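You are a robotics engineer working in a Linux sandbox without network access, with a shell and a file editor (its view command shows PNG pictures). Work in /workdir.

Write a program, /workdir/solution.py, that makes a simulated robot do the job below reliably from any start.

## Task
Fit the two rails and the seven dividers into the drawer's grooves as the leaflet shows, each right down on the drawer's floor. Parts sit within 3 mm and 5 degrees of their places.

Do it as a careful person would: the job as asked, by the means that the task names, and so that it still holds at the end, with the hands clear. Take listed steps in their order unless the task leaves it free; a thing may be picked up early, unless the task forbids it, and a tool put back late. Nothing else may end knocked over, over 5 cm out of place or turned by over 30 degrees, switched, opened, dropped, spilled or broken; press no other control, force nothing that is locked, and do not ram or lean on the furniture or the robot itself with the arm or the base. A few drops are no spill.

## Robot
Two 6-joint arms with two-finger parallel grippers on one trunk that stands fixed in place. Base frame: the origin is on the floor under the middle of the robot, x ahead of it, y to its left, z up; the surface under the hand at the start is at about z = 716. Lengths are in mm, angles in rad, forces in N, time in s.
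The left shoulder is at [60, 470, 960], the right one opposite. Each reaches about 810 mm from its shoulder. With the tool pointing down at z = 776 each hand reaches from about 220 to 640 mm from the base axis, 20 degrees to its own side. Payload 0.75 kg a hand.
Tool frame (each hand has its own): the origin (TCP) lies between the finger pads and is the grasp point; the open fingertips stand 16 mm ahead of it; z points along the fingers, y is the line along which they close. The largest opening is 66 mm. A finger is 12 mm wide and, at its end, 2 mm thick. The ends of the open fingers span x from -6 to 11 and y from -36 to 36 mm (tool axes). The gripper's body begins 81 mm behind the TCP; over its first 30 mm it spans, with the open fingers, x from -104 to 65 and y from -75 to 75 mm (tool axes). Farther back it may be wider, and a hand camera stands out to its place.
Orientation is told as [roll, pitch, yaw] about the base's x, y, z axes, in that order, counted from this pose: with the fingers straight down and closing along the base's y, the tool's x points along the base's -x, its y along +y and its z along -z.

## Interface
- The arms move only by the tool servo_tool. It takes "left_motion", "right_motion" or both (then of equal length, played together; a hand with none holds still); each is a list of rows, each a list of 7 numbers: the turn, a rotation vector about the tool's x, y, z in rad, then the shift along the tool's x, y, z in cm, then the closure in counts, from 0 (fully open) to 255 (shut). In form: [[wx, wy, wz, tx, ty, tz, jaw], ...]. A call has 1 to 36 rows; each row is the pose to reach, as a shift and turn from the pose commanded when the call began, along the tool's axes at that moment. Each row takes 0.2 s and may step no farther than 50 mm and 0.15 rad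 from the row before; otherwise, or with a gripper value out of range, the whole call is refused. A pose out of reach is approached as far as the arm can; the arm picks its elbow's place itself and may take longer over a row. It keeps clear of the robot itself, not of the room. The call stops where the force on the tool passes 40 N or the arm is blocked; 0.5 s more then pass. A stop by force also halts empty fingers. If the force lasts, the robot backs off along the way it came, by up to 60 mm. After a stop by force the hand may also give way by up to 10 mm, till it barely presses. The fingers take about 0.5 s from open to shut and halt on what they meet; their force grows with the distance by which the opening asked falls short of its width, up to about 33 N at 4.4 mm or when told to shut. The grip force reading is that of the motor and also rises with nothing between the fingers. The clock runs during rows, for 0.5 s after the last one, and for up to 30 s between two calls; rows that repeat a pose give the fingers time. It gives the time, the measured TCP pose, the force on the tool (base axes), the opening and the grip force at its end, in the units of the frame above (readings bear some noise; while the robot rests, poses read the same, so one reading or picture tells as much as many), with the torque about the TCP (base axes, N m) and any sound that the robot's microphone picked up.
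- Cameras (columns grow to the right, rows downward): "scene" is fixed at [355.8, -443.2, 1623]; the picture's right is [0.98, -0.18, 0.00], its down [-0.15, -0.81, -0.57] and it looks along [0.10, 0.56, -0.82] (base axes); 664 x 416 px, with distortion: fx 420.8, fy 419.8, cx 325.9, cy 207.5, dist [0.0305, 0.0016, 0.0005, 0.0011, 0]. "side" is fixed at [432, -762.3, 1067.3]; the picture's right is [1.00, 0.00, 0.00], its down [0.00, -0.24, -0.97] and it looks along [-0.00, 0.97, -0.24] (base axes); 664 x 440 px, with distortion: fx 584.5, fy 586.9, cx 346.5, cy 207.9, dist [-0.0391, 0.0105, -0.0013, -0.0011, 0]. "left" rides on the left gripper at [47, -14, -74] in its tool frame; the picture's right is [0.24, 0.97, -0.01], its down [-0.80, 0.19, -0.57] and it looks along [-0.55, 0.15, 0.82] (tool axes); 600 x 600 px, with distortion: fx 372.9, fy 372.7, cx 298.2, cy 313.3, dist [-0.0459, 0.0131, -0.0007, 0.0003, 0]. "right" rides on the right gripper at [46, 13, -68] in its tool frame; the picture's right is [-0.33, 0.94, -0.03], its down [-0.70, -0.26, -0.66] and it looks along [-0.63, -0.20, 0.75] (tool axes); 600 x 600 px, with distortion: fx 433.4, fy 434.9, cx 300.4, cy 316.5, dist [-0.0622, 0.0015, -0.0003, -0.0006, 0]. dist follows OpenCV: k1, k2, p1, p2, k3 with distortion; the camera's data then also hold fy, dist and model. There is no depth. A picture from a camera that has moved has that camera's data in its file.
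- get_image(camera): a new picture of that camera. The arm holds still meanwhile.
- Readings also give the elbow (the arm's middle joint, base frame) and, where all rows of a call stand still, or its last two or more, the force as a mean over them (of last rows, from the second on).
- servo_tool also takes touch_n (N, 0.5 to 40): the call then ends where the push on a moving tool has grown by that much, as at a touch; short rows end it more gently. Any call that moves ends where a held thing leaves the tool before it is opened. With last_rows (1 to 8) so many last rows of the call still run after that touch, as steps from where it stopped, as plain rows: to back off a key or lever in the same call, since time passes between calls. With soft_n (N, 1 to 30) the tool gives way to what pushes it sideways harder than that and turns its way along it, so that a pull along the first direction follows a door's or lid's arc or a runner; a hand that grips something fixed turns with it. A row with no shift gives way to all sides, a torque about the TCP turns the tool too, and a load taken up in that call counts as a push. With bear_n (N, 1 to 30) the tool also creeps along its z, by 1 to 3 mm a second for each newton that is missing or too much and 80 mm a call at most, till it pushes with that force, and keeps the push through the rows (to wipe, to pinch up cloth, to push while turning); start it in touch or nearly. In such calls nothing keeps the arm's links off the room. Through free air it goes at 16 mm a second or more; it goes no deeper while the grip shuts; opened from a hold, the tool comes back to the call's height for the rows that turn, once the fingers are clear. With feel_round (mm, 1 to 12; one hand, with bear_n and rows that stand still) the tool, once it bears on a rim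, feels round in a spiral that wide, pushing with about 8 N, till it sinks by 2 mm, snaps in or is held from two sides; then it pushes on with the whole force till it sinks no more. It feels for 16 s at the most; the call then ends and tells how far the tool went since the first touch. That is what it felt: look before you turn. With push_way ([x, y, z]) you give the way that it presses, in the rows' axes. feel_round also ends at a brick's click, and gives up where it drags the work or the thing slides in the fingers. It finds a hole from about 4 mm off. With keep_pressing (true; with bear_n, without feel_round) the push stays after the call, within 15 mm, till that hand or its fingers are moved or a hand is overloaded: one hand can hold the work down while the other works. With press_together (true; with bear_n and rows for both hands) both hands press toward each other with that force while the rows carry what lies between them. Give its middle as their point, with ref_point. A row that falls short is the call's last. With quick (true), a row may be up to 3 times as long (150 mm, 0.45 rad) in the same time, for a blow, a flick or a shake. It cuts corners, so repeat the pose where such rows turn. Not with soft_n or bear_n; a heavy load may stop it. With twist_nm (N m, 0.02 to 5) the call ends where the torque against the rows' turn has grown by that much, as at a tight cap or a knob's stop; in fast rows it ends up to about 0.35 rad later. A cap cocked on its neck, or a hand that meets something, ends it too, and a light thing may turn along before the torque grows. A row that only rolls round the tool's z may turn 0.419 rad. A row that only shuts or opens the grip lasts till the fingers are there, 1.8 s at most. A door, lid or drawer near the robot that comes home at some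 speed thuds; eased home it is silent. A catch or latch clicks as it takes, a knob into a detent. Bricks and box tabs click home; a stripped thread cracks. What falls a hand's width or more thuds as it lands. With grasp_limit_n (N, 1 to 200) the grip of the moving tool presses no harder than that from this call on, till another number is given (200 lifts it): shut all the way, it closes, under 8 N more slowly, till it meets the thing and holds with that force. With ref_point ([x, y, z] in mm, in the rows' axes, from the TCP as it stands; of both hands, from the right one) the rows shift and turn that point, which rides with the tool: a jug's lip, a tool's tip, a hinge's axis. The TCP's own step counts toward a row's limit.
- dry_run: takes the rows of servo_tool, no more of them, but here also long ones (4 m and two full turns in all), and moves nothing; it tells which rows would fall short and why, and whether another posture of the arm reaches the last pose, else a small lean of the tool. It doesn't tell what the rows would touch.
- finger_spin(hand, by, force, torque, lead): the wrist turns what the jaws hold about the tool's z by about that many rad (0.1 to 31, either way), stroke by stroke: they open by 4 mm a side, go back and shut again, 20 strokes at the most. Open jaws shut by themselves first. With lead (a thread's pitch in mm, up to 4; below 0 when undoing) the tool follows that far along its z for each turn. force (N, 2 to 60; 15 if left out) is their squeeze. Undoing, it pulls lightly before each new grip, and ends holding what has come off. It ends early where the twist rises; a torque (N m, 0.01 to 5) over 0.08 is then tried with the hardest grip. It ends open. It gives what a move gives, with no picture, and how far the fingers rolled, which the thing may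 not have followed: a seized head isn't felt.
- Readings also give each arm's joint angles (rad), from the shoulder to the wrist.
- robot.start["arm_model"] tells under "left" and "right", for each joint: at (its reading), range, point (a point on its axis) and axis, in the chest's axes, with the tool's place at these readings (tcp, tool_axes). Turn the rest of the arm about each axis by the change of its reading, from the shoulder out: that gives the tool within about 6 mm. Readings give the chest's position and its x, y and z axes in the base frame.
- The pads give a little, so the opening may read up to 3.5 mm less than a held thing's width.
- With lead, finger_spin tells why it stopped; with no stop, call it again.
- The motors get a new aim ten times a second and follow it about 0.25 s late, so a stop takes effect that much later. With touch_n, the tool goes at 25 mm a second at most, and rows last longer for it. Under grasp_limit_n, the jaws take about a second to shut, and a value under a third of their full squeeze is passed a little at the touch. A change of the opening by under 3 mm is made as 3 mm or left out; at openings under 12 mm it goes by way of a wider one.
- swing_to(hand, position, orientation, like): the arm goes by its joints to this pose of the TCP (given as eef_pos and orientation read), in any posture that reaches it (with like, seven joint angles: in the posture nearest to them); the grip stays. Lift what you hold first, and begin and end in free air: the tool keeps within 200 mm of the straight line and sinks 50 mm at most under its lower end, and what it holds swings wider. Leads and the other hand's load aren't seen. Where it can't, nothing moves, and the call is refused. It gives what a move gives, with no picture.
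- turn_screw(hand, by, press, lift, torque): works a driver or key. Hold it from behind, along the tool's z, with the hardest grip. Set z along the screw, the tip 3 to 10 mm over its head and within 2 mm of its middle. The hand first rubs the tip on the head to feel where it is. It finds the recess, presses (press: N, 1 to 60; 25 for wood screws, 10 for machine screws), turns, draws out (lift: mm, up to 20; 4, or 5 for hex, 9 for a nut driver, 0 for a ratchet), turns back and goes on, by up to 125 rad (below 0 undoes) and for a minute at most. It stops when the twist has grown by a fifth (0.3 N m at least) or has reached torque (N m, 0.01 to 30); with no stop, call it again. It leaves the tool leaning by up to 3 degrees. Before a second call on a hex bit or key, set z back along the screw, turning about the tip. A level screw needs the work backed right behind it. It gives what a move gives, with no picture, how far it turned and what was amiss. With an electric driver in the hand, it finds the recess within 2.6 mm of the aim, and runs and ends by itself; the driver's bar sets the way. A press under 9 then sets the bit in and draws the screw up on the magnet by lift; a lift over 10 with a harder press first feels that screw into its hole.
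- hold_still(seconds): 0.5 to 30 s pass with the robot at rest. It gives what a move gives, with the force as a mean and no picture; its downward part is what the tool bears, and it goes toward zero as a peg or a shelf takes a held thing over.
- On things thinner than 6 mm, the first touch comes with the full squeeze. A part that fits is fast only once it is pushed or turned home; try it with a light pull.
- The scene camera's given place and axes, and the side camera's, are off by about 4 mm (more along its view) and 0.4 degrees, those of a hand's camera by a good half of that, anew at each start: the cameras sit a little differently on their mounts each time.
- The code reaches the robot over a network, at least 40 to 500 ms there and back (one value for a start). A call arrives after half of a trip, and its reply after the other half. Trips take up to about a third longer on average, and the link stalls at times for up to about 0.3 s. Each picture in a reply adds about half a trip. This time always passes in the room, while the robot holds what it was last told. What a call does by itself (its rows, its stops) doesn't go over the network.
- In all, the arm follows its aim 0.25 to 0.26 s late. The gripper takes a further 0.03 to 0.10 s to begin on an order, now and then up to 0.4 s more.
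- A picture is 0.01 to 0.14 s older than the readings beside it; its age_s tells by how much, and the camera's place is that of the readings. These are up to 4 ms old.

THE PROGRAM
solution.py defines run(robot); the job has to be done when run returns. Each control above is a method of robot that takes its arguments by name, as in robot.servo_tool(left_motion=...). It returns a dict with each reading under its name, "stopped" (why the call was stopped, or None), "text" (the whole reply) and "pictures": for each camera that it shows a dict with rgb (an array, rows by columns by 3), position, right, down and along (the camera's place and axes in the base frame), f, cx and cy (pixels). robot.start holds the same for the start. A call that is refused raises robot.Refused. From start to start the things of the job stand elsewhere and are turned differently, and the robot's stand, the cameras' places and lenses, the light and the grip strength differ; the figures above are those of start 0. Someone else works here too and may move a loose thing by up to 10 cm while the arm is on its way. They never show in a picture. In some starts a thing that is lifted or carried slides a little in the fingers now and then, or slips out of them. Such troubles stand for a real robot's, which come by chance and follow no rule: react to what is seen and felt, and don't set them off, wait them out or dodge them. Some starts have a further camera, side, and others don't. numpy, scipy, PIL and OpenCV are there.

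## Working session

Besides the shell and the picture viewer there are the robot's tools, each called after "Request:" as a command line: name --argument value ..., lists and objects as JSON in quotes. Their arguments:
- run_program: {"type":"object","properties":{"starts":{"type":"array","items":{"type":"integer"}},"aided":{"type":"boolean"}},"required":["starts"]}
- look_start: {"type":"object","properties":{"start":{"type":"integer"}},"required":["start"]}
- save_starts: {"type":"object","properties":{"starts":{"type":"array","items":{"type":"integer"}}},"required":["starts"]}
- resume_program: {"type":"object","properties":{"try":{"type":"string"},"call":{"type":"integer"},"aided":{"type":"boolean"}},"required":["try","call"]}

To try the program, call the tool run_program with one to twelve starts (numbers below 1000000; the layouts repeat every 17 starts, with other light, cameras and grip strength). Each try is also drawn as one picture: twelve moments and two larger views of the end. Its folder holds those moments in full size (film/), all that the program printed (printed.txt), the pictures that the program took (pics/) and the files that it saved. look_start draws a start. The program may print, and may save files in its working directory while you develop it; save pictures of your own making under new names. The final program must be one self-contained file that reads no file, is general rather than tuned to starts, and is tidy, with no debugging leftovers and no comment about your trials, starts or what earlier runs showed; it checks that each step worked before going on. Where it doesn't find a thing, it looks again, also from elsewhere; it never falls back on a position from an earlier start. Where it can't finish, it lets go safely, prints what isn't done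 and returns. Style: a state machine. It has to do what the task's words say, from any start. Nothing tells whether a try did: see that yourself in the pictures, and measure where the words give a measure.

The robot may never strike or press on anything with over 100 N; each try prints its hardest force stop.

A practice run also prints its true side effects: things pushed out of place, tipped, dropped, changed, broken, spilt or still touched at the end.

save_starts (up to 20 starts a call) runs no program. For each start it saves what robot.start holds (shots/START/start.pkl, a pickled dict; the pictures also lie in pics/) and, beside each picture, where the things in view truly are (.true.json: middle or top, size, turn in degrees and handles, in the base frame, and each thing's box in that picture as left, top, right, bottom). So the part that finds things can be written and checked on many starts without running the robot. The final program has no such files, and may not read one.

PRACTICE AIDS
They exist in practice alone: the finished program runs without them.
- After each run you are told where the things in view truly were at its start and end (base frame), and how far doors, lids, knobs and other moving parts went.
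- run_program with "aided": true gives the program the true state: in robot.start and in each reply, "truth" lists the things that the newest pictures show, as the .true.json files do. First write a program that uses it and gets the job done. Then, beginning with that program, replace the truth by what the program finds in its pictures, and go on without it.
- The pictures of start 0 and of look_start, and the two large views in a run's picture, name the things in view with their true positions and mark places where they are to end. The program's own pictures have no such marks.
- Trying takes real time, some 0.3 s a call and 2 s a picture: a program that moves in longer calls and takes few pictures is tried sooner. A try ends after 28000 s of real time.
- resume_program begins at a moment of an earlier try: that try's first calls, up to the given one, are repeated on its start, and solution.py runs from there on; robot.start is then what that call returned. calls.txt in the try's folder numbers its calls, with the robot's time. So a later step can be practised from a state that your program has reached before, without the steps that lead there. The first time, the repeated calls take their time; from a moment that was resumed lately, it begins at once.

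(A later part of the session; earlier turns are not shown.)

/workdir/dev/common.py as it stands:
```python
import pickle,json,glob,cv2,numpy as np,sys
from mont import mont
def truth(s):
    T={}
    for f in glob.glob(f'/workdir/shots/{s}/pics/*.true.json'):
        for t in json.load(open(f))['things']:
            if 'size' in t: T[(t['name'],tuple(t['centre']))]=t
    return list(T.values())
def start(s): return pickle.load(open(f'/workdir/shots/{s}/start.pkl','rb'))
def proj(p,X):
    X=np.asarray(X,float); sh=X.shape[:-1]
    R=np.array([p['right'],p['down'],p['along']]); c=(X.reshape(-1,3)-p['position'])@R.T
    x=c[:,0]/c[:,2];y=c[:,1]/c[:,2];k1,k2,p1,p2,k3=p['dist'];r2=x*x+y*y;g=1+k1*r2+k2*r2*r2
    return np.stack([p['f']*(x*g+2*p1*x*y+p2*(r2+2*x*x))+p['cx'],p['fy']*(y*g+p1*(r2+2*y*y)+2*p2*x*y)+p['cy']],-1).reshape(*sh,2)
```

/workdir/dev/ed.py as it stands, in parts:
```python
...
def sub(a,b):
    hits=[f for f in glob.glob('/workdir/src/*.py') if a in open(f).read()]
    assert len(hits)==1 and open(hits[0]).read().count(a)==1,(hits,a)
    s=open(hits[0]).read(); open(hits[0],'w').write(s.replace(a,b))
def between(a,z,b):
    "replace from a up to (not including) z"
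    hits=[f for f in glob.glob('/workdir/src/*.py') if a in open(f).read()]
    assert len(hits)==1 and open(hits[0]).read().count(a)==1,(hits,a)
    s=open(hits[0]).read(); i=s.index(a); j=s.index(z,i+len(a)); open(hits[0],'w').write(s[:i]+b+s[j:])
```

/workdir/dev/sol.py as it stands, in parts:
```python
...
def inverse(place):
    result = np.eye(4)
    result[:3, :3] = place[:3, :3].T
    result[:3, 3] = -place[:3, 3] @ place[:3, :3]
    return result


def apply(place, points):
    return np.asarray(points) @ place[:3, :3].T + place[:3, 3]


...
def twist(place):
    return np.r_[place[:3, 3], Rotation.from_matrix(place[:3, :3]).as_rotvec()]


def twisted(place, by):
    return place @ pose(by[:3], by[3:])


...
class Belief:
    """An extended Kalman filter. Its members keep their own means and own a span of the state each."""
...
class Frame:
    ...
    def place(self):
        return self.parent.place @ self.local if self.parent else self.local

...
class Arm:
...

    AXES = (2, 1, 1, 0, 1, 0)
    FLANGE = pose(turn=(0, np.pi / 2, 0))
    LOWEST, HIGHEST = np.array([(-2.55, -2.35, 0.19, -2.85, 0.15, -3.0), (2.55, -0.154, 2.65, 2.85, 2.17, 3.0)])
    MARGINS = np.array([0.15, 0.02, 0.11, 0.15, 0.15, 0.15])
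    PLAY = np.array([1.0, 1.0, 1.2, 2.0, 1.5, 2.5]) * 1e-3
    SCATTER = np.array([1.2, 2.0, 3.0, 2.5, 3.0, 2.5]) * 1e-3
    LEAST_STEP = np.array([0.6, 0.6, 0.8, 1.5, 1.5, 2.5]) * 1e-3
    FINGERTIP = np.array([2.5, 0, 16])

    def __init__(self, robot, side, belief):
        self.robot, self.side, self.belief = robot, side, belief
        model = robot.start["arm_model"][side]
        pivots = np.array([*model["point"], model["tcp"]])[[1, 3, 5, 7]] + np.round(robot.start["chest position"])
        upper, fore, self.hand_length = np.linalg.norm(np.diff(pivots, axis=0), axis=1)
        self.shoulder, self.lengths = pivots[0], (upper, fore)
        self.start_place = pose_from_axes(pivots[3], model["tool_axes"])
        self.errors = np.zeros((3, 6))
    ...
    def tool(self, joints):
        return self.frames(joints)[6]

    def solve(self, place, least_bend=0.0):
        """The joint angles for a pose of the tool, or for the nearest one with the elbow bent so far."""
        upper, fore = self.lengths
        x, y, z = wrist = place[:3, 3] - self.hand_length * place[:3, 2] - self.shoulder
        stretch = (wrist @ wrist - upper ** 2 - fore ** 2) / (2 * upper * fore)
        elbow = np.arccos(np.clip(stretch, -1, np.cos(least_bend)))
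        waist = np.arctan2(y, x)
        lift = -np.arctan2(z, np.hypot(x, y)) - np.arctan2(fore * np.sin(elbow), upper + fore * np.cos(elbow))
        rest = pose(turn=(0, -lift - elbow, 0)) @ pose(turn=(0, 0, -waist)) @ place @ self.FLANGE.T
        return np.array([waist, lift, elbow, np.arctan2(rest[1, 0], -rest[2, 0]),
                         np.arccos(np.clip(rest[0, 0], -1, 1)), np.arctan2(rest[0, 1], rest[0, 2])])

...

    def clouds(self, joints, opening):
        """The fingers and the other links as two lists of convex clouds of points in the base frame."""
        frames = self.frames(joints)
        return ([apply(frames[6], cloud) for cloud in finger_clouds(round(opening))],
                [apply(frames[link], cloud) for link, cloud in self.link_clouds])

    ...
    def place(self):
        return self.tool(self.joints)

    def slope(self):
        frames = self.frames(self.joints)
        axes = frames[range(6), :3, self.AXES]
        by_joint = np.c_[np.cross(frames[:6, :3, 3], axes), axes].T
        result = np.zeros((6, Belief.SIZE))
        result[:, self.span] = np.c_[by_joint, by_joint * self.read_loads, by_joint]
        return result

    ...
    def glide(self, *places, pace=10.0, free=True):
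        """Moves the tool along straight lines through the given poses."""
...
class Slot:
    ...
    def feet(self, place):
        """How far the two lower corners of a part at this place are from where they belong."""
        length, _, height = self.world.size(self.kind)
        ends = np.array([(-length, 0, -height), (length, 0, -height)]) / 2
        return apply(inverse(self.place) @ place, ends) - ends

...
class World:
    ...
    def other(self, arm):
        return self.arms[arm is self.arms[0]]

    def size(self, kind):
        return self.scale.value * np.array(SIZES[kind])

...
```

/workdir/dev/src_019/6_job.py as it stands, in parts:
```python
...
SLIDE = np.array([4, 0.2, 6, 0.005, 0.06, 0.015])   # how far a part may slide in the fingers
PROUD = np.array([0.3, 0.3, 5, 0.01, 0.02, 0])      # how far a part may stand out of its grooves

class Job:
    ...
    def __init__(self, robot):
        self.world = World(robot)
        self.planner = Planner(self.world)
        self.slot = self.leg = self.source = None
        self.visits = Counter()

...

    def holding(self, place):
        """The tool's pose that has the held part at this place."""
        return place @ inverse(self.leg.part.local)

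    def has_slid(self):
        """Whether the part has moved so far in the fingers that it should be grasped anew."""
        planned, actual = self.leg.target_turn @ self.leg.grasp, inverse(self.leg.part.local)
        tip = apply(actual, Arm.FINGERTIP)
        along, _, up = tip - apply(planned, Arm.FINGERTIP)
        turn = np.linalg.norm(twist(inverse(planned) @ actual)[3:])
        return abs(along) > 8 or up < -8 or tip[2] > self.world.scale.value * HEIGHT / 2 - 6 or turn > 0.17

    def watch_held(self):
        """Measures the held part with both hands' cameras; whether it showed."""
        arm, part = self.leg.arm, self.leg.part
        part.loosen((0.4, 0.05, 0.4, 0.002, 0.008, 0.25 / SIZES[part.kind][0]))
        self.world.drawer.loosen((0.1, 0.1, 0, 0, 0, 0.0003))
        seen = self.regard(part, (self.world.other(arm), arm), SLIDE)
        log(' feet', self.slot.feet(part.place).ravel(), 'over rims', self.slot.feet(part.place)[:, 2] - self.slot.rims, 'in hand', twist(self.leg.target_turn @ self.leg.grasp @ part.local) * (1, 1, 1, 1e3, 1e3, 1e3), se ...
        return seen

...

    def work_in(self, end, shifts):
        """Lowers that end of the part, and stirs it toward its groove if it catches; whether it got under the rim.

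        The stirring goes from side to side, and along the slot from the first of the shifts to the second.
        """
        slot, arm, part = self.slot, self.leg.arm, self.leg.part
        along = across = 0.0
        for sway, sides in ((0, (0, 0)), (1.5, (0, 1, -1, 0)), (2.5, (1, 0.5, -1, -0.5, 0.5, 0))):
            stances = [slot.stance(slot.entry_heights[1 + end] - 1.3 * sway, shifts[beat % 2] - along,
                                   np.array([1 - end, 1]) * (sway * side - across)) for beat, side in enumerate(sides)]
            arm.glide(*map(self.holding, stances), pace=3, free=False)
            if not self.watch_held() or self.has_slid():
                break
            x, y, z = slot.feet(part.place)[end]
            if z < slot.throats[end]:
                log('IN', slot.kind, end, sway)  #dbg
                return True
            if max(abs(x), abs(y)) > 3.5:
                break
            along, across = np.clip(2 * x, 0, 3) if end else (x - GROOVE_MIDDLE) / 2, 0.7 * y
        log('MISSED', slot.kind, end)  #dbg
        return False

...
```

```bash
cd /workdir && ./lg 19 201 95 107 all | cut -c1-170; ./lg 19 167 549 575 all | cut -c1-170;  rm -f view/a.png && ./py dev/ov.py 019_167 519:m 561:m 575:m 560:m 570:m 571:m
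```

```text
[96 230s] see left drawer n 912 sup 0.51 merit 0.51 [ 0.06 0.01 0. 0.22 -0.14 -0.13]
[96 230s] see left rail n 1063 sup 0.64 merit 0.61 [ 0.34 -0.33 1.12 -10.05 -3.63 0.98]
[97 230s] see right drawer n 1014 sup 0.72 merit 0.71 [-0.01 0.29 0.62 0.05 -1.39 1.22]
[97 230s] see right rail n 589 sup 0.59 merit 0.33 [-0.37 0.04 -0.32 2.61 -0.17 0.64]
[97 230s] feet [ 0.13 -0.63 41.35 0.12 -0.73 44.21] over rims [-18.1 -15.24] in hand [ -0.84 -0.22 -4.73 -19.36 52.07 1.8 ] True
[99 234s] see left drawer n 1042 sup 0.56 merit 0.49 [ 0.46 0.61 -0.28 0.27 0.24 1.31]
[99 234s] jolt rail 0.10 0.50 [ -3.03 -0.54 4.46 -16.15 -27.56 -7.71]
[99 234s] see left rail n 961 sup 0.55 merit 0.50 [ -3.03 -0.54 4.46 -16.15 -27.56 -7.71]
[100 234s] see right drawer n 685 sup 0.75 merit 0.74 [ 0.23 0.21 0.01 -0.05 -0.89 0.03]
[100 234s] see right rail n 475 sup 0.74 merit 0.41 [ 0.05 0.42 -0.21 0.94 0.53 -0.48]
[100 234s] feet [ 1.14 -0.76 17.3 0.76 -0.52 32.31] over rims [-42.15 -27.15] in hand [ -3.3 0.15 -0.59 -33.26 24.88 -5.65] True
[102 238s] see left drawer n 1016 sup 0.57 merit 0.56 [ 0.21 0.04 -0.03 -0.05 -0.1 0.29]
[102 238s] jolt rail 0.02 0.49 [ -4.39 -0.93 4.23 -16.52 -26.99 -7.06]
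[102 238s] see left rail n 977 sup 0.54 merit 0.49 [ -4.39 -0.93 4.23 -16.52 -26.99 -7.06]
[103 238s] see right drawer n 610 sup 0.77 merit 0.76 [ 0.29 0.18 0.23 0.5 -1.3 0.46]
[103 238s] see right rail n 199 sup 0.58 merit -0.39 [-0.13 -0.14 -0.23 0.26 -0.66 1.28]
[103 238s] feet [ 1.02 -0.76 17.14 0.65 -0.19 32.22] over rims [-42.32 -27.24] in hand [ -7.26 0.19 3.72 -46.95 -0.59 -12.76] True
[103 238s] ROCK rail 1
[106 249s] see left drawer n 875 sup 0.56 merit 0.54 [-0.05 -0.16 0.46 -0.36 -0.48 0.13]
[106 249s] see left rail n 1028 sup 0.61 merit 0.54 [-1.44 -0.71 -0.18 8.22 29.42 -6.44]
[107 249s] see right drawer n 653 sup 0.71 merit 0.70 [ 0.25 -0.37 -0.18 0.39 1.45 -1.61]
[107 249s] see right rail n 154 sup 0.51 merit -0.72 [-0.1 -0.14 -0.33 0.58 -0.19 0.52]
[107 249s] feet [ 0.6 -1.21 45.3 0.54 0.39 39.6 ] over rims [-14.16 -19.86] in hand [ -8.1 0.05 3.68 -40.5 26.88 -16.63] True
[107 249s] STUCK 45.30 1.21
[107 249s] STATE lift_out rail 2
[549 1284s] see right drawer n 1554 sup 0.59 merit 0.59 [-0.01 -0.03 0. -0.26 -0.48 -0.08]
[549 1284s] see right rail n 500 sup 0.64 merit 0.58 [ 0.05 -0.03 0.01 0.77 0. -0.24]
[549 1284s] see right rail n 105 sup 0.55 merit 0.45 [-0.05 0.01 0.02 0.37 -0.05 0.19]
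[549 1284s] see right medium n 367 sup 0.76 merit 0.74 [-0.47 -0.47 -0.35 -3.25 0.45 -0.71]
[550 1284s] see left drawer n 1712 sup 0.67 merit 0.66 [ 0.07 -0.02 -0.14 0.65 -0.42 -1.17]
[550 1284s] see left rail n 666 sup 0.63 merit 0.44 [ 0.09 0.07 -0.08 -0.39 -0.08 -0.6 ]
[550 1284s] see left medium n 209 sup 0.80 merit 0.78 [-0.03 0.05 0.12 1.03 0.64 -1.52]
[550 1284s] feet [ 0.02 -0.53 51.79 0.02 -0.31 52.05] over rims [-7.69 2.65] in hand [ -0.88 0.2 -4.36 -11.19 -58.25 0.47] True
[550 1284s] IN medium 0 0
[550 1284s] STATE enter_tail medium divider in groove 2
[551 1288s] slid [-0.5 1.07 51.68 -0.51 1.18 51.96]
[553 1291s] see right drawer n 1542 sup 0.58 merit 0.57 [ 0.11 -0.07 -0.05 -0.34 -0.56 -0.05]
[553 1291s] see right rail n 480 sup 0.64 merit 0.57 [ 0.04 -0.05 -0.01 0.64 -0.01 -0.21]
[553 1291s] see right rail n 98 sup 0.56 merit 0.49 [-0.05 0.02 0.04 0.31 -0.06 0.19]
[553 1291s] jolt medium 0.23 0.56 [ 0.89 -1.94 0.57 -16.71 56.79 11.88]
[553 1291s] see right medium n 437 sup 0.60 merit 0.56 [ 0.89 -1.94 0.57 -16.71 56.79 11.88]
[554 1291s] see left drawer n 1644 sup 0.65 merit 0.64 [ 0.41 0.89 -0.1 1.69 -0.35 0.76]
[554 1291s] see left rail n 699 sup 0.66 merit 0.48 [ 0.02 0.05 -0.06 -0.27 -0.08 -0. ]
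[554 1291s] see left medium n 195 sup 0.57 merit 0.50 [ -0.31 0.08 0.44 -2.59 -17.2 17.79]
[554 1291s] feet [-0.87 5.01 55.43 -1.07 5.02 49.79] over rims [-4.05 0.39] in hand [ 0.05 0.08 -2.02 -25.77 6.11 2.86] True
[554 1291s] MISSED medium 1
[555 1297s] slid [-0.54 2.63 52.94 -0.54 2.32 52.98]
[555 1297s] LEADOUT medium
[555 1297s] STATE lift_out medium divider in groove 2
[556 1300s] STATE carry medium divider in groove 2
[557 1302s] viewpoint right 1.61 1.00 [ 0.41 -0.61 0.67 0.66 0.98 -2.1 ] doubt 0.37
[560 1311s] see right drawer n 648 sup 0.73 merit 0.72 [-0.24 -0.22 -0.1 1.3 3.64 -4.59]
[560 1311s] see right rail n 413 sup 0.60 merit 0.53 [ 0.05 0.11 0.02 4.59 -0.51 0.2 ]
[560 1311s] see right rail n 372 sup 0.62 merit 0.57 [-0.52 0. 0.62 1.96 0.57 0.83]
[560 1311s] see right medium n 267 sup 0.64 merit 0.59 [ -2.25 0.46 -1.94 -1.63 -52.93 -0.95]
[561 1311s] see left drawer n 1878 sup 0.73 merit 0.71 [-1.42 0.13 -0.14 1.7 0.48 -2.86]
[561 1311s] see left rail n 385 sup 0.64 merit 0.39 [ 0.15 0.08 0.01 -0.15 0.33 -1.21]
[561 1311s] see left medium n 208 sup 0.66 merit 0.64 [-0.01 -0.08 -0.23 1.76 -3.28 5.15]
[561 1311s] feet [ 2.16 -0.99 62.45 1.99 -0.62 67.72] over rims [ 2.97 18.31] in hand [ -0.52 -0.13 -4. -25.81 -52.42 9.1 ] True
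[561 1311s] STATE align medium divider in groove 2
[563 1316s] see right drawer n 639 sup 0.75 merit 0.74 [ 0.05 -0.03 -0.06 -0.05 -0.5 -0.08]
[563 1316s] see right rail n 424 sup 0.58 merit 0.53 [ 0.13 -0.01 -0.06 1.55 -0.16 0.13]
[563 1316s] see right rail n 371 sup 0.59 merit 0.58 [-0.15 0.03 0.18 0.62 0.14 0.24]
[563 1316s] see right medium n 272 sup 0.63 merit 0.63 [-0.09 -0.54 -0.06 -2.87 -2.99 0.33]
[564 1316s] see left drawer n 1822 sup 0.72 merit 0.70 [-0.31 -0.46 0.18 0.79 -0.58 -2.53]
[564 1316s] see left rail n 342 sup 0.49 merit 0.25 [ 0.06 0.06 -0. -0.1 0.08 -0.38]
[564 1316s] see left medium n 207 sup 0.64 merit 0.63 [ 0.01 0.05 0.04 1.03 0.62 -1.29]
[564 1316s] feet [-0.33 -2.09 67.85 -0.33 -2.16 67.63] over rims [ 8.37 18.22] in hand [ -0.32 -0.07 -3.99 -25.9 -54.65 7.31] True
[564 1316s] miss [-1.21 -2.46 3.38]
[565 1320s] miss [-0.17 -0.47 3.44]
[565 1320s] STATE enter_lead medium divider in groove 2
[567 1323s] see right drawer n 715 sup 0.76 merit 0.75 [ 0.17 -0.17 -0.11 -0.3 -0.59 -0.04]
[567 1323s] see right rail n 412 sup 0.60 merit 0.56 [ 0.16 0.02 -0.04 1. -0.06 -0.14]
[567 1323s] see right rail n 359 sup 0.62 merit 0.61 [-0.14 0.02 0.1 0.24 0.04 0.21]
[567 1323s] see right medium n 260 sup 0.68 merit 0.66 [-0.2 -0.82 0.4 -2.89 10.27 3.18]
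[568 1323s] see left drawer n 1729 sup 0.71 merit 0.70 [ 0.34 0.27 0.08 0.41 -0.68 -0.28]
[568 1323s] see left rail n 531 sup 0.57 merit 0.35 [ 0.09 0.09 -0.04 -0.29 0.2 -0.53]
[568 1323s] see left medium n 208 sup 0.70 merit 0.68 [-0.03 -0.05 -0. 0.11 -1.38 2.84]
[568 1323s] feet [-0.11 1.15 59.33 -0.13 1.82 58.01] over rims [-0.16 8.6 ] in hand [ -0.35 -0.11 -3.62 -28.26 -44.77 11.16] True
[570 1329s] see right drawer n 786 sup 0.74 merit 0.74 [ 0.1 -0.08 -0.01 -0.14 -0.47 -0.06]
[570 1329s] see right rail n 406 sup 0.60 merit 0.55 [ 0.08 -0.01 -0.03 0.64 -0.04 0.03]
[570 1329s] see right rail n 349 sup 0.62 merit 0.61 [-0.04 0.02 0.04 0.27 -0.01 0.08]
[570 1329s] jolt medium 0.39 0.64 [ -0.96 -0.92 3.64 -10.14 91.99 18.93]
[570 1329s] see right medium n 253 sup 0.67 merit 0.64 [ -0.96 -0.92 3.64 -10.14 91.99 18.93]
[571 1329s] see left drawer n 1708 sup 0.68 merit 0.68 [-0.03 0.08 -0.04 0.84 -0.15 -0.47]
[571 1329s] see left rail n 685 sup 0.62 merit 0.44 [ 0.1 0.05 -0.08 -0.3 -0.19 -0.68]
[571 1329s] jolt medium 0.46 0.60 [ 3.53 -0.79 1.44 -1.9 -5.5 16.38]
[571 1329s] see left medium n 199 sup 0.64 merit 0.60 [ 3.53 -0.79 1.44 -1.9 -5.5 16.38]
[571 1329s] feet [ 3.74 0.81 61.16 3.41 3.39 54.35] over rims [1.67 4.93] in hand [ 2.48 -0.79 1.51 -40.49 40.2 43.59] True
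[571 1329s] MISSED medium 0
[571 1329s] STATE lift_out medium divider in groove 2
[572 1334s] STATE carry medium divider in groove 2
[572 1334s] REGRASP False False
[572 1334s] STATE set_down medium divider in groove 2
[575 1346s] see left medium n 188 sup 0.42 merit 0.41 [-0.31 -0.02 0.09 0.62 4.23 -0.18]
[575 1346s] in hand [ 2.24 -0.81 1.65 -39.95 44.1 43.38]
```

View /workdir/view/a.png

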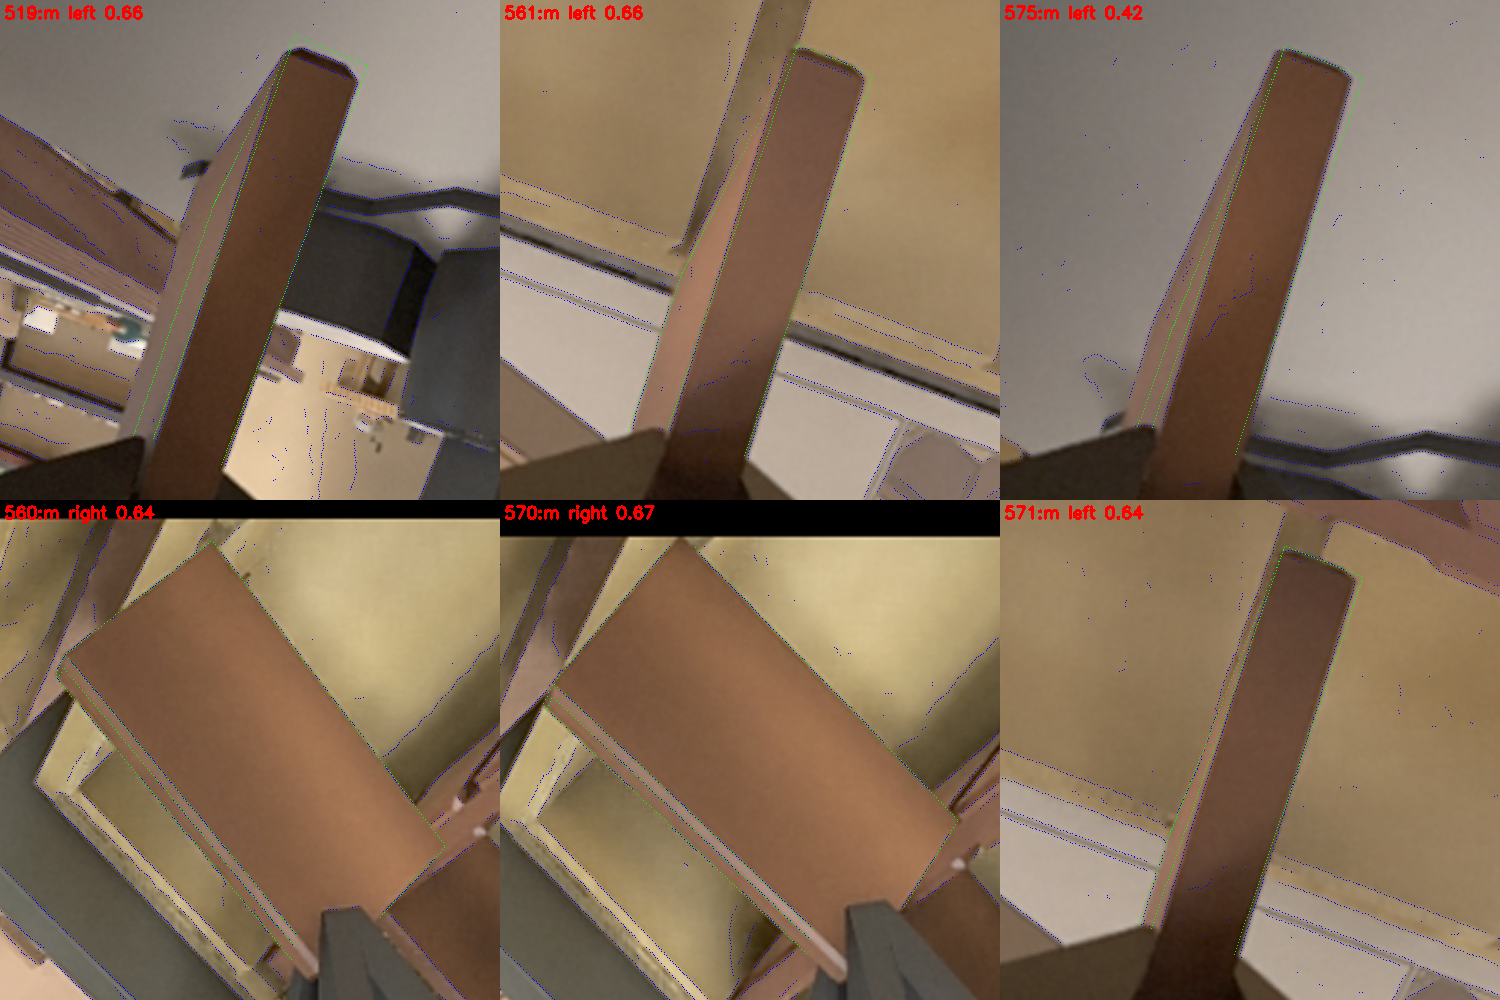

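```bash
cd /workdir && sed -n 250,339p src/1_base.py; sed -n 110,225p src/2_vision.py
```

```text
SHAPES = {kind: part_shape(kind) for kind in SIZES}


# --------------------------------------------------------------------------------------- estimate

class Belief:
    """An extended Kalman filter. Its members keep their own means and own a span of the state each."""

    SIZE = 128

    def __init__(self):
        self.covariance = np.zeros((self.SIZE, self.SIZE))
        self.members = []

    def enrol(self, member, spread):
        first = self.members[-1].span.stop if self.members else 0
        member.span = slice(first, first + len(spread))
        self.members.append(member)
        self.loosen(member, spread)

    def loosen(self, member, spread, keep=1.0):
        """Scales the member's errors by keep and adds new ones to them."""
        keep = np.broadcast_to(keep, len(spread))
        self.covariance[member.span] *= keep[:, None]
        self.covariance[:, member.span] *= keep
        self.covariance[member.span, member.span] += np.diag(np.square(spread))

    def fuse(self, predict, fit):
        """Takes in a fitted pose; predict gives the expected pose and its derivative by the state."""
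        done = np.zeros(self.SIZE)
        for _ in range(3):
            expected, slope = predict()
            cross = self.covariance @ slope.T
            gain = cross @ np.linalg.inv(np.eye(6) + fit.information @ slope @ cross)
            step = gain @ (fit.information @ (twist(inverse(expected) @ fit.view) + slope @ done) + fit.pull)
            for member in self.members:
                member.correct((step - done)[member.span])
            done = step
        self.covariance -= gain @ fit.information @ cross.T
        self.covariance = (self.covariance + self.covariance.T) / 2


class Scale:
    """The kit's true size over its nominal one."""

    def __init__(self, belief):
        self.value = 1.0
        belief.enrol(self, [0.03])

    def correct(self, step):
        self.value *= np.exp(step[0])


class Frame:
    """An uncertain pose on a parent: another frame, an arm's tool, or None for the robot's base."""

    def __init__(self, belief):
        self.belief, self.parent, self.local = belief, None, pose()
        belief.enrol(self, np.zeros(6))

    def put(self, parent, local, spread):
        self.parent, self.local = parent, local
        self.belief.loosen(self, spread, keep=0.0)

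    def loosen(self, spread):
        self.belief.loosen(self, spread)

    def correct(self, step):
        self.local = twisted(self.local, step)

    @property
    def place(self):
        return self.parent.place @ self.local if self.parent else self.local

    def slope(self):
        """The derivative of the frame's twist in the base frame by the state."""
        result = self.parent.slope() if self.parent else np.zeros((6, Belief.SIZE))
        result[:, self.span] = adjoint(self.place)
        return result


class Body(Frame):
    """The drawer or a part; misses counts the latest pictures that should have shown it and did not."""

    def __init__(self, belief, kind, shape):
        super().__init__(belief)
        self.kind, self.shape, self.known, self.misses = kind, shape, False, 0


                       np.where(crease & shape.plain, 0.3, 1.0))

    def trace(self, outline, view):
        """The outline's pixels and normals, and how a twist of the body moves each along its normal."""
        placed = apply(view, outline.points)
        pixels = self.camera.project(placed)
        flow = (self.camera.project(placed[:, None] + 0.01 * view[:3, :3].T) - pixels[:, None]) / 0.01
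        normals = unit(np.einsum("ni,nij->nj", outline.ways, flow))[:, ::-1] * (-1, 1)
        by_shift = np.einsum("nij,nj->ni", flow, normals)
        return pixels, normals, np.c_[by_shift, np.cross(outline.points, by_shift)]

    def support(self, outline, view, twists, blur):
        """For each twist of the view, the share of the outline that lies on edges."""
        normals = self.trace(outline, view)[1]
        way = np.rint(np.arctan2(normals[:, 1], normals[:, 0]) / np.pi * self.BINS).astype(int) % self.BINS
        turns = (view[:3, :3] @ Rotation.from_rotvec(twists[:, 3:]).as_matrix()).astype(np.float32)
        shifts = apply(view, twists[:, None, :3]).astype(np.float32)
        pixels = self.camera.project(outline.points.astype(np.float32) @ turns.transpose(0, 2, 1) + shifts)
        pixels = np.rint(pixels).clip(0, self.camera.size - 1).astype(int)
        nearness = np.exp(-0.5 * (np.arange(256, dtype=np.float32) / (4 * blur)) ** 2) / 2
        found = nearness[self.distances[way, pixels[..., 1], pixels[..., 0]]]
        return (found[..., 0] + found[..., 1]) @ outline.weight / outline.weight.sum()

    def search(self, outline, view, prior):
        """A few distinct twists within the prior that lay the outline on edges, found coarse to fine."""
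        few = RANDOM.permutation(len(outline.points))[:250]
        outline = Outline(*(field[few] for field in outline))
        slopes = self.trace(outline, view)[2]
        metric, firmness = slopes.T @ slopes / len(slopes), np.linalg.inv(prior)
        spread = np.sqrt(np.trace(metric @ prior))
        seeds, scatter, blur = np.zeros((1, 6)), 1.5 * prior, np.clip(spread / 2.5, 1.2, 14)
        while spread > 0.8 and blur > 0.8:
            steps = RANDOM.normal(size=(int(np.clip(200 * spread, 400, 3000)), 6)) @ np.linalg.cholesky(scatter).T
            slides = np.eye(6)[RANDOM.integers(3, size=240)] * RANDOM.normal(0, np.sqrt(2 * np.diag(prior)), (240, 6))
            steps = np.r_[np.zeros_like(seeds), slides, steps]
            trials = np.resize(seeds, steps.shape) + steps
            merit = self.support(outline, view, trials, blur) - 0.003 * (trials @ firmness * trials).sum(1)
            trials, seeds = trials[np.argsort(-merit)[:150]], []
            while len(trials) and len(seeds) < 6:
                seeds.append(trials[0])
                apart = trials - trials[0]
                trials = trials[(apart @ metric * apart).sum(1) > (blur + 1) ** 2]
            seeds, scatter, blur = np.array(seeds), np.linalg.inv(4 * metric / blur ** 2 + 2 * firmness), 0.7 * blur
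        return seeds[:3]

    def within(self, pixels, margin):
        """The indices of the edge points in the box around these pixels."""
        return np.flatnonzero(((self.pixels > pixels.min(0) - margin) & (self.pixels < pixels.max(0) + margin)).all(1))

    def pair_up(self, pixels, normals, radius):
        """Edge points near traced ones: their indices, those of their partners, and the gaps."""
        def keys(spots, ways):
            return np.c_[spots, reach * 1.5 * (ways[:, 0] ** 2 - ways[:, 1] ** 2), reach * 3 * ways.prod(1)]

        reach = radius + 2.5
        near = self.within(pixels, reach)
        partners = cKDTree(keys(pixels, normals)).query(keys(self.pixels[near], self.normals[near]), k=4,
                                                        distance_upper_bound=1.1 * reach)[1]
        near, partners = near[partners[:, 0] < len(pixels)], partners[partners[:, 0] < len(pixels)]
        partners = np.where(partners < len(pixels), partners, partners[:, :1])
        gaps = ((self.pixels[near, None] - pixels[partners]) * normals[partners]).sum(2)
        best = np.arange(len(near)), np.abs(gaps).argmin(1)
        partners, gaps = partners[best], gaps[best]
        good = (np.abs(gaps) < radius) & (np.abs((self.normals[near] * normals[partners]).sum(1)) > 0.965)
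        return near[good], partners[good], gaps[good]

    def refine(self, outline, view, offset, prior):
        """Draws the outline onto the edge points by least squares. Errors along one edge are shared."""
        firmness = np.linalg.inv(prior)
        depth = np.linalg.norm(apply(view, outline.points), axis=1)
        shared = 0.15 ** 2 + (0.1 * self.camera.focal[0] / depth) ** 2
        for radius in (3.0, 2.0, 1.5, 1.5, 1.5):
            fitted = twisted(view, offset)
            pixels, normals, slopes = self.trace(outline, fitted)
            found, partners, gaps = self.pair_up(pixels, normals, radius)
            weights, edge = self.strength[found] * (1 - (gaps / radius) ** 2) ** 2, outline.edge[partners]
            weights = weights / (0.5 ** 2 + shared[partners] * 2 * np.bincount(outline.edge)[edge])
            information = slopes[partners].T * weights @ slopes[partners]
            pull = slopes[partners].T @ (weights * gaps)
            offset = offset + np.linalg.solve(information + firmness, pull - firmness @ offset)
        support = self.support(outline, view, offset[None], 1.2)[0]
        return Fit(fitted, information, pull, support, len(depth), support - 0.003 * offset @ firmness @ offset)

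    def clutter(self, shape, outline, view, screens):
        """The length of edges on the plain upper faces of the shape, as a share of its outline."""
        pixels, back = self.trace(outline, view)[0], inverse(view)
        stray = self.within(pixels, 0)
        stray = stray[cKDTree(pixels).query(self.pixels[stray])[0] > 3]
        if not len(stray):
            return 0.0
        rays = self.camera.rays(self.pixels[stray])
        depths = first_hits(back[:3, 3], apply(back, rays), shape.solids)
        hit = np.isfinite(depths)
        stray, spots = stray[hit], rays[hit] * depths[hit, None]
        counted = unscreened(spots, screens) & (apply(back, spots)[:, 2] > -10)
        return (self.strength[stray] ** 2) @ counted / (2 * outline.weight.sum())

    def match(self, shape, view, prior, screens=()):
        """The best fit of the shape about the given view, or None where too little would show to be sure."""
        prior = prior + np.diag([1e-4] * 3 + [1e-9] * 3)
        outline = self.outline(shape, view, screens)
        slopes = self.trace(outline, view)[2]
        if len(slopes) < 20 or len(slopes) < 15 * np.sqrt((slopes @ prior * slopes).sum(1).mean()):
            return None
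        fits = []
        for offset in self.search(outline, view, prior):
            if offset.any():
                outline = self.outline(shape, twisted(view, offset), screens)
            if len(outline.points) >= 20:
                fit = self.refine(outline, view, offset, prior)
                clutter = self.clutter(shape, outline, fit.view, screens) if shape.plain else 0
                fits.append(fit._replace(merit=fit.merit - 0.7 * clutter))
        return max(fits, key=lambda fit: fit.merit, default=None)

    def cast(self, plane):
        """The edge points cast onto a plane's z = 0: rows of x, y and the stroke that each stands for."""
```

```bash
cd /workdir && cat dev/ed.py && ./py - <<'E'
from ed import *
sub('''    FINGERTIP = np.array([2.5, 0, 16])
''','''    STIFFNESS = np.array([40, 135, 135, 40, 40, 10])
    FINGERTIP = np.array([2.5, 0, 16])
''')
sub('''    def solve(self, place, least_bend=0.0):
''','''    def screws(self, joints):
        """The derivative of the tool's twist in the base frame by the joint angles."""
        frames = self.frames(joints)
        axes = frames[range(6), :3, self.AXES]
        return np.c_[np.cross(frames[:6, :3, 3], axes), axes].T

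    def solve(self, place, least_bend=0.0):
''')
sub('''        frames = self.frames(self.joints)
        axes = frames[range(6), :3, self.AXES]
        by_joint = np.c_[np.cross(frames[:6, :3, 3], axes), axes].T
        result = np.zeros((6, Belief.SIZE))
''','''        by_joint, result = self.screws(self.joints), np.zeros((6, Belief.SIZE))
''')
sub('''    def clouds(self, joints, opening):
''','''    def pressing(self, place, point, push):
        """The pose to go for so that a point, held up with the tool at this place, presses straight along push.

        The joints give so unevenly that simply going farther by push would shove the point aside.
        """
        joints = self.solve(place)
        torques = np.r_[push, np.cross(point, push)] @ self.screws(joints)
        turns = torques / self.STIFFNESS
        return self.tool(joints + turns * np.dot(push, push) / (turns @ torques + 1e-9))

    def clouds(self, joints, opening):
''')
sub('''PROUD = np.array''','''GIVE = np.array([0, 0.6, 0, 0.02, 0, 0.005])        # how far the grooves may force a part over between the pads
PROUD = np.array''')
sub('''        self.slot = self.leg = self.source = None
''','''        self.slot = self.leg = self.source = self.hold = None
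''')
sub('''    def holding(self, place):
        """The tool's pose that has the held part at this place."""
        return place @ inverse(self.leg.part.local)
''','''    def unstrained(self, local):
        """A part's pose in the hand once the pads have drawn it into their plane; within that it stays as it is."""
        return twisted(self.hold, twist(inverse(self.hold) @ local) * (1, 0, 1, 0, 1, 0))

    def holding(self, place):
        """The tool's pose that has the held part at this place."""
        return place @ inverse(self.unstrained(self.leg.part.local))

    def bearing(self, place, along=0.0, down=0.0, spot=0):
        """The same for a part that presses toward its leading end, and down at a spot from -1 (that end) to 1."""
        arm = self.leg.arm
        lead, foot = apply(place, self.world.size(self.slot.kind) / 2 * [(-1, 0, -1), (spot, 0, -1)])
        return arm.pressing(arm.pressing(self.holding(place), lead, -along * place[:3, 0]), foot, (0, 0, -down))
''')
sub('''    def watch_held(self):
''','''    def watch_held(self, jolt=SLIDE):
''')
sub('''(self.world.other(arm), arm), SLIDE)
''','''(self.world.other(arm), arm), jolt)
''')
between('''    def work_in(self, end, shifts):
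''','''            x, y, z = slot.feet(part.place)[end]
''','''    def work_in(self, end, aim):
        """Lowers that end of the part, and stirs it toward its groove if it catches; whether it got under the rim.

        aim gives the tool's pose for going so much deeper, toward the leading end and aside.
        """
        slot, arm, part = self.slot, self.leg.arm, self.leg.part
        along = across = 0.0
        for sway, sides in ((0, (0, 0)), (1.5, (0, 1, -1, 0)), (2.5, (1, 0.5, -1, -0.5, 0.5, 0))):
            arm.glide(*(aim(1.3 * sway, along + (0.45, 0.85)[end] * (-1) ** (beat + end + 1), sway * side - across)
                        for beat, side in enumerate(sides)), pace=3, free=False)
            if not self.watch_held(SLIDE + GIVE) or self.has_slid():
                break
''')
E
grep -n "def between" -A8 dev/ed.py; grep -n "def work_in" -A26 src/6_job.py
```

```text
import glob
def sub(a,b):
    hits=[f for f in glob.glob('/workdir/src/*.py') if a in open(f).read()]
    assert len(hits)==1 and open(hits[0]).read().count(a)==1,(hits,a)
    s=open(hits[0]).read(); open(hits[0],'w').write(s.replace(a,b))
def between(a,z,b):
    "replace from a up to (not including) z"
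    hits=[f for f in glob.glob('/workdir/src/*.py') if a in open(f).read()]
    assert len(hits)==1 and open(hits[0]).read().count(a)==1,(hits,a)
    s=open(hits[0]).read(); i=s.index(a); j=s.index(z,i+len(a)); open(hits[0],'w').write(s[:i]+b+s[j:])
6:def between(a,z,b):
7-    "replace from a up to (not including) z"
8-    hits=[f for f in glob.glob('/workdir/src/*.py') if a in open(f).read()]
9-    assert len(hits)==1 and open(hits[0]).read().count(a)==1,(hits,a)
10-    s=open(hits[0]).read(); i=s.index(a); j=s.index(z,i+len(a)); open(hits[0],'w').write(s[:i]+b+s[j:])
146:    def work_in(self, end, aim):
147-        """Lowers that end of the part, and stirs it toward its groove if it catches; whether it got under the rim.
148-
149-        aim gives the tool's pose for going so much deeper, toward the leading end and aside.
150-        """
151-        slot, arm, part = self.slot, self.leg.arm, self.leg.part
152-        along = across = 0.0
153-        for sway, sides in ((0, (0, 0)), (1.5, (0, 1, -1, 0)), (2.5, (1, 0.5, -1, -0.5, 0.5, 0))):
154-            arm.glide(*(aim(1.3 * sway, along + (0.45, 0.85)[end] * (-1) ** (beat + end + 1), sway * side - across)
155-                        for beat, side in enumerate(sides)), pace=3, free=False)
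156-            if not self.watch_held(SLIDE + GIVE) or self.has_slid():
157-                break
158-            x, y, z = slot.feet(part.place)[end]
159-            if z < slot.throats[end]:
160-                log('IN', slot.kind, end, sway)  #dbg
161-                return True
162-            if max(abs(x), abs(y)) > 3.5:
163-                break
164-            along, across = np.clip(2 * x, 0, 3) if end else (x - GROOVE_MIDDLE) / 2, 0.7 * y
165-        log('MISSED', slot.kind, end)  #dbg
166-        return False
167-
168-    # states
169-
170-    def find_drawer(self):
171-        """Looks for the drawer: first as the arms stand, then with each hand in turn high over the table."""
172-        world, tries = self.world, self.tries(self.find_drawer)
```

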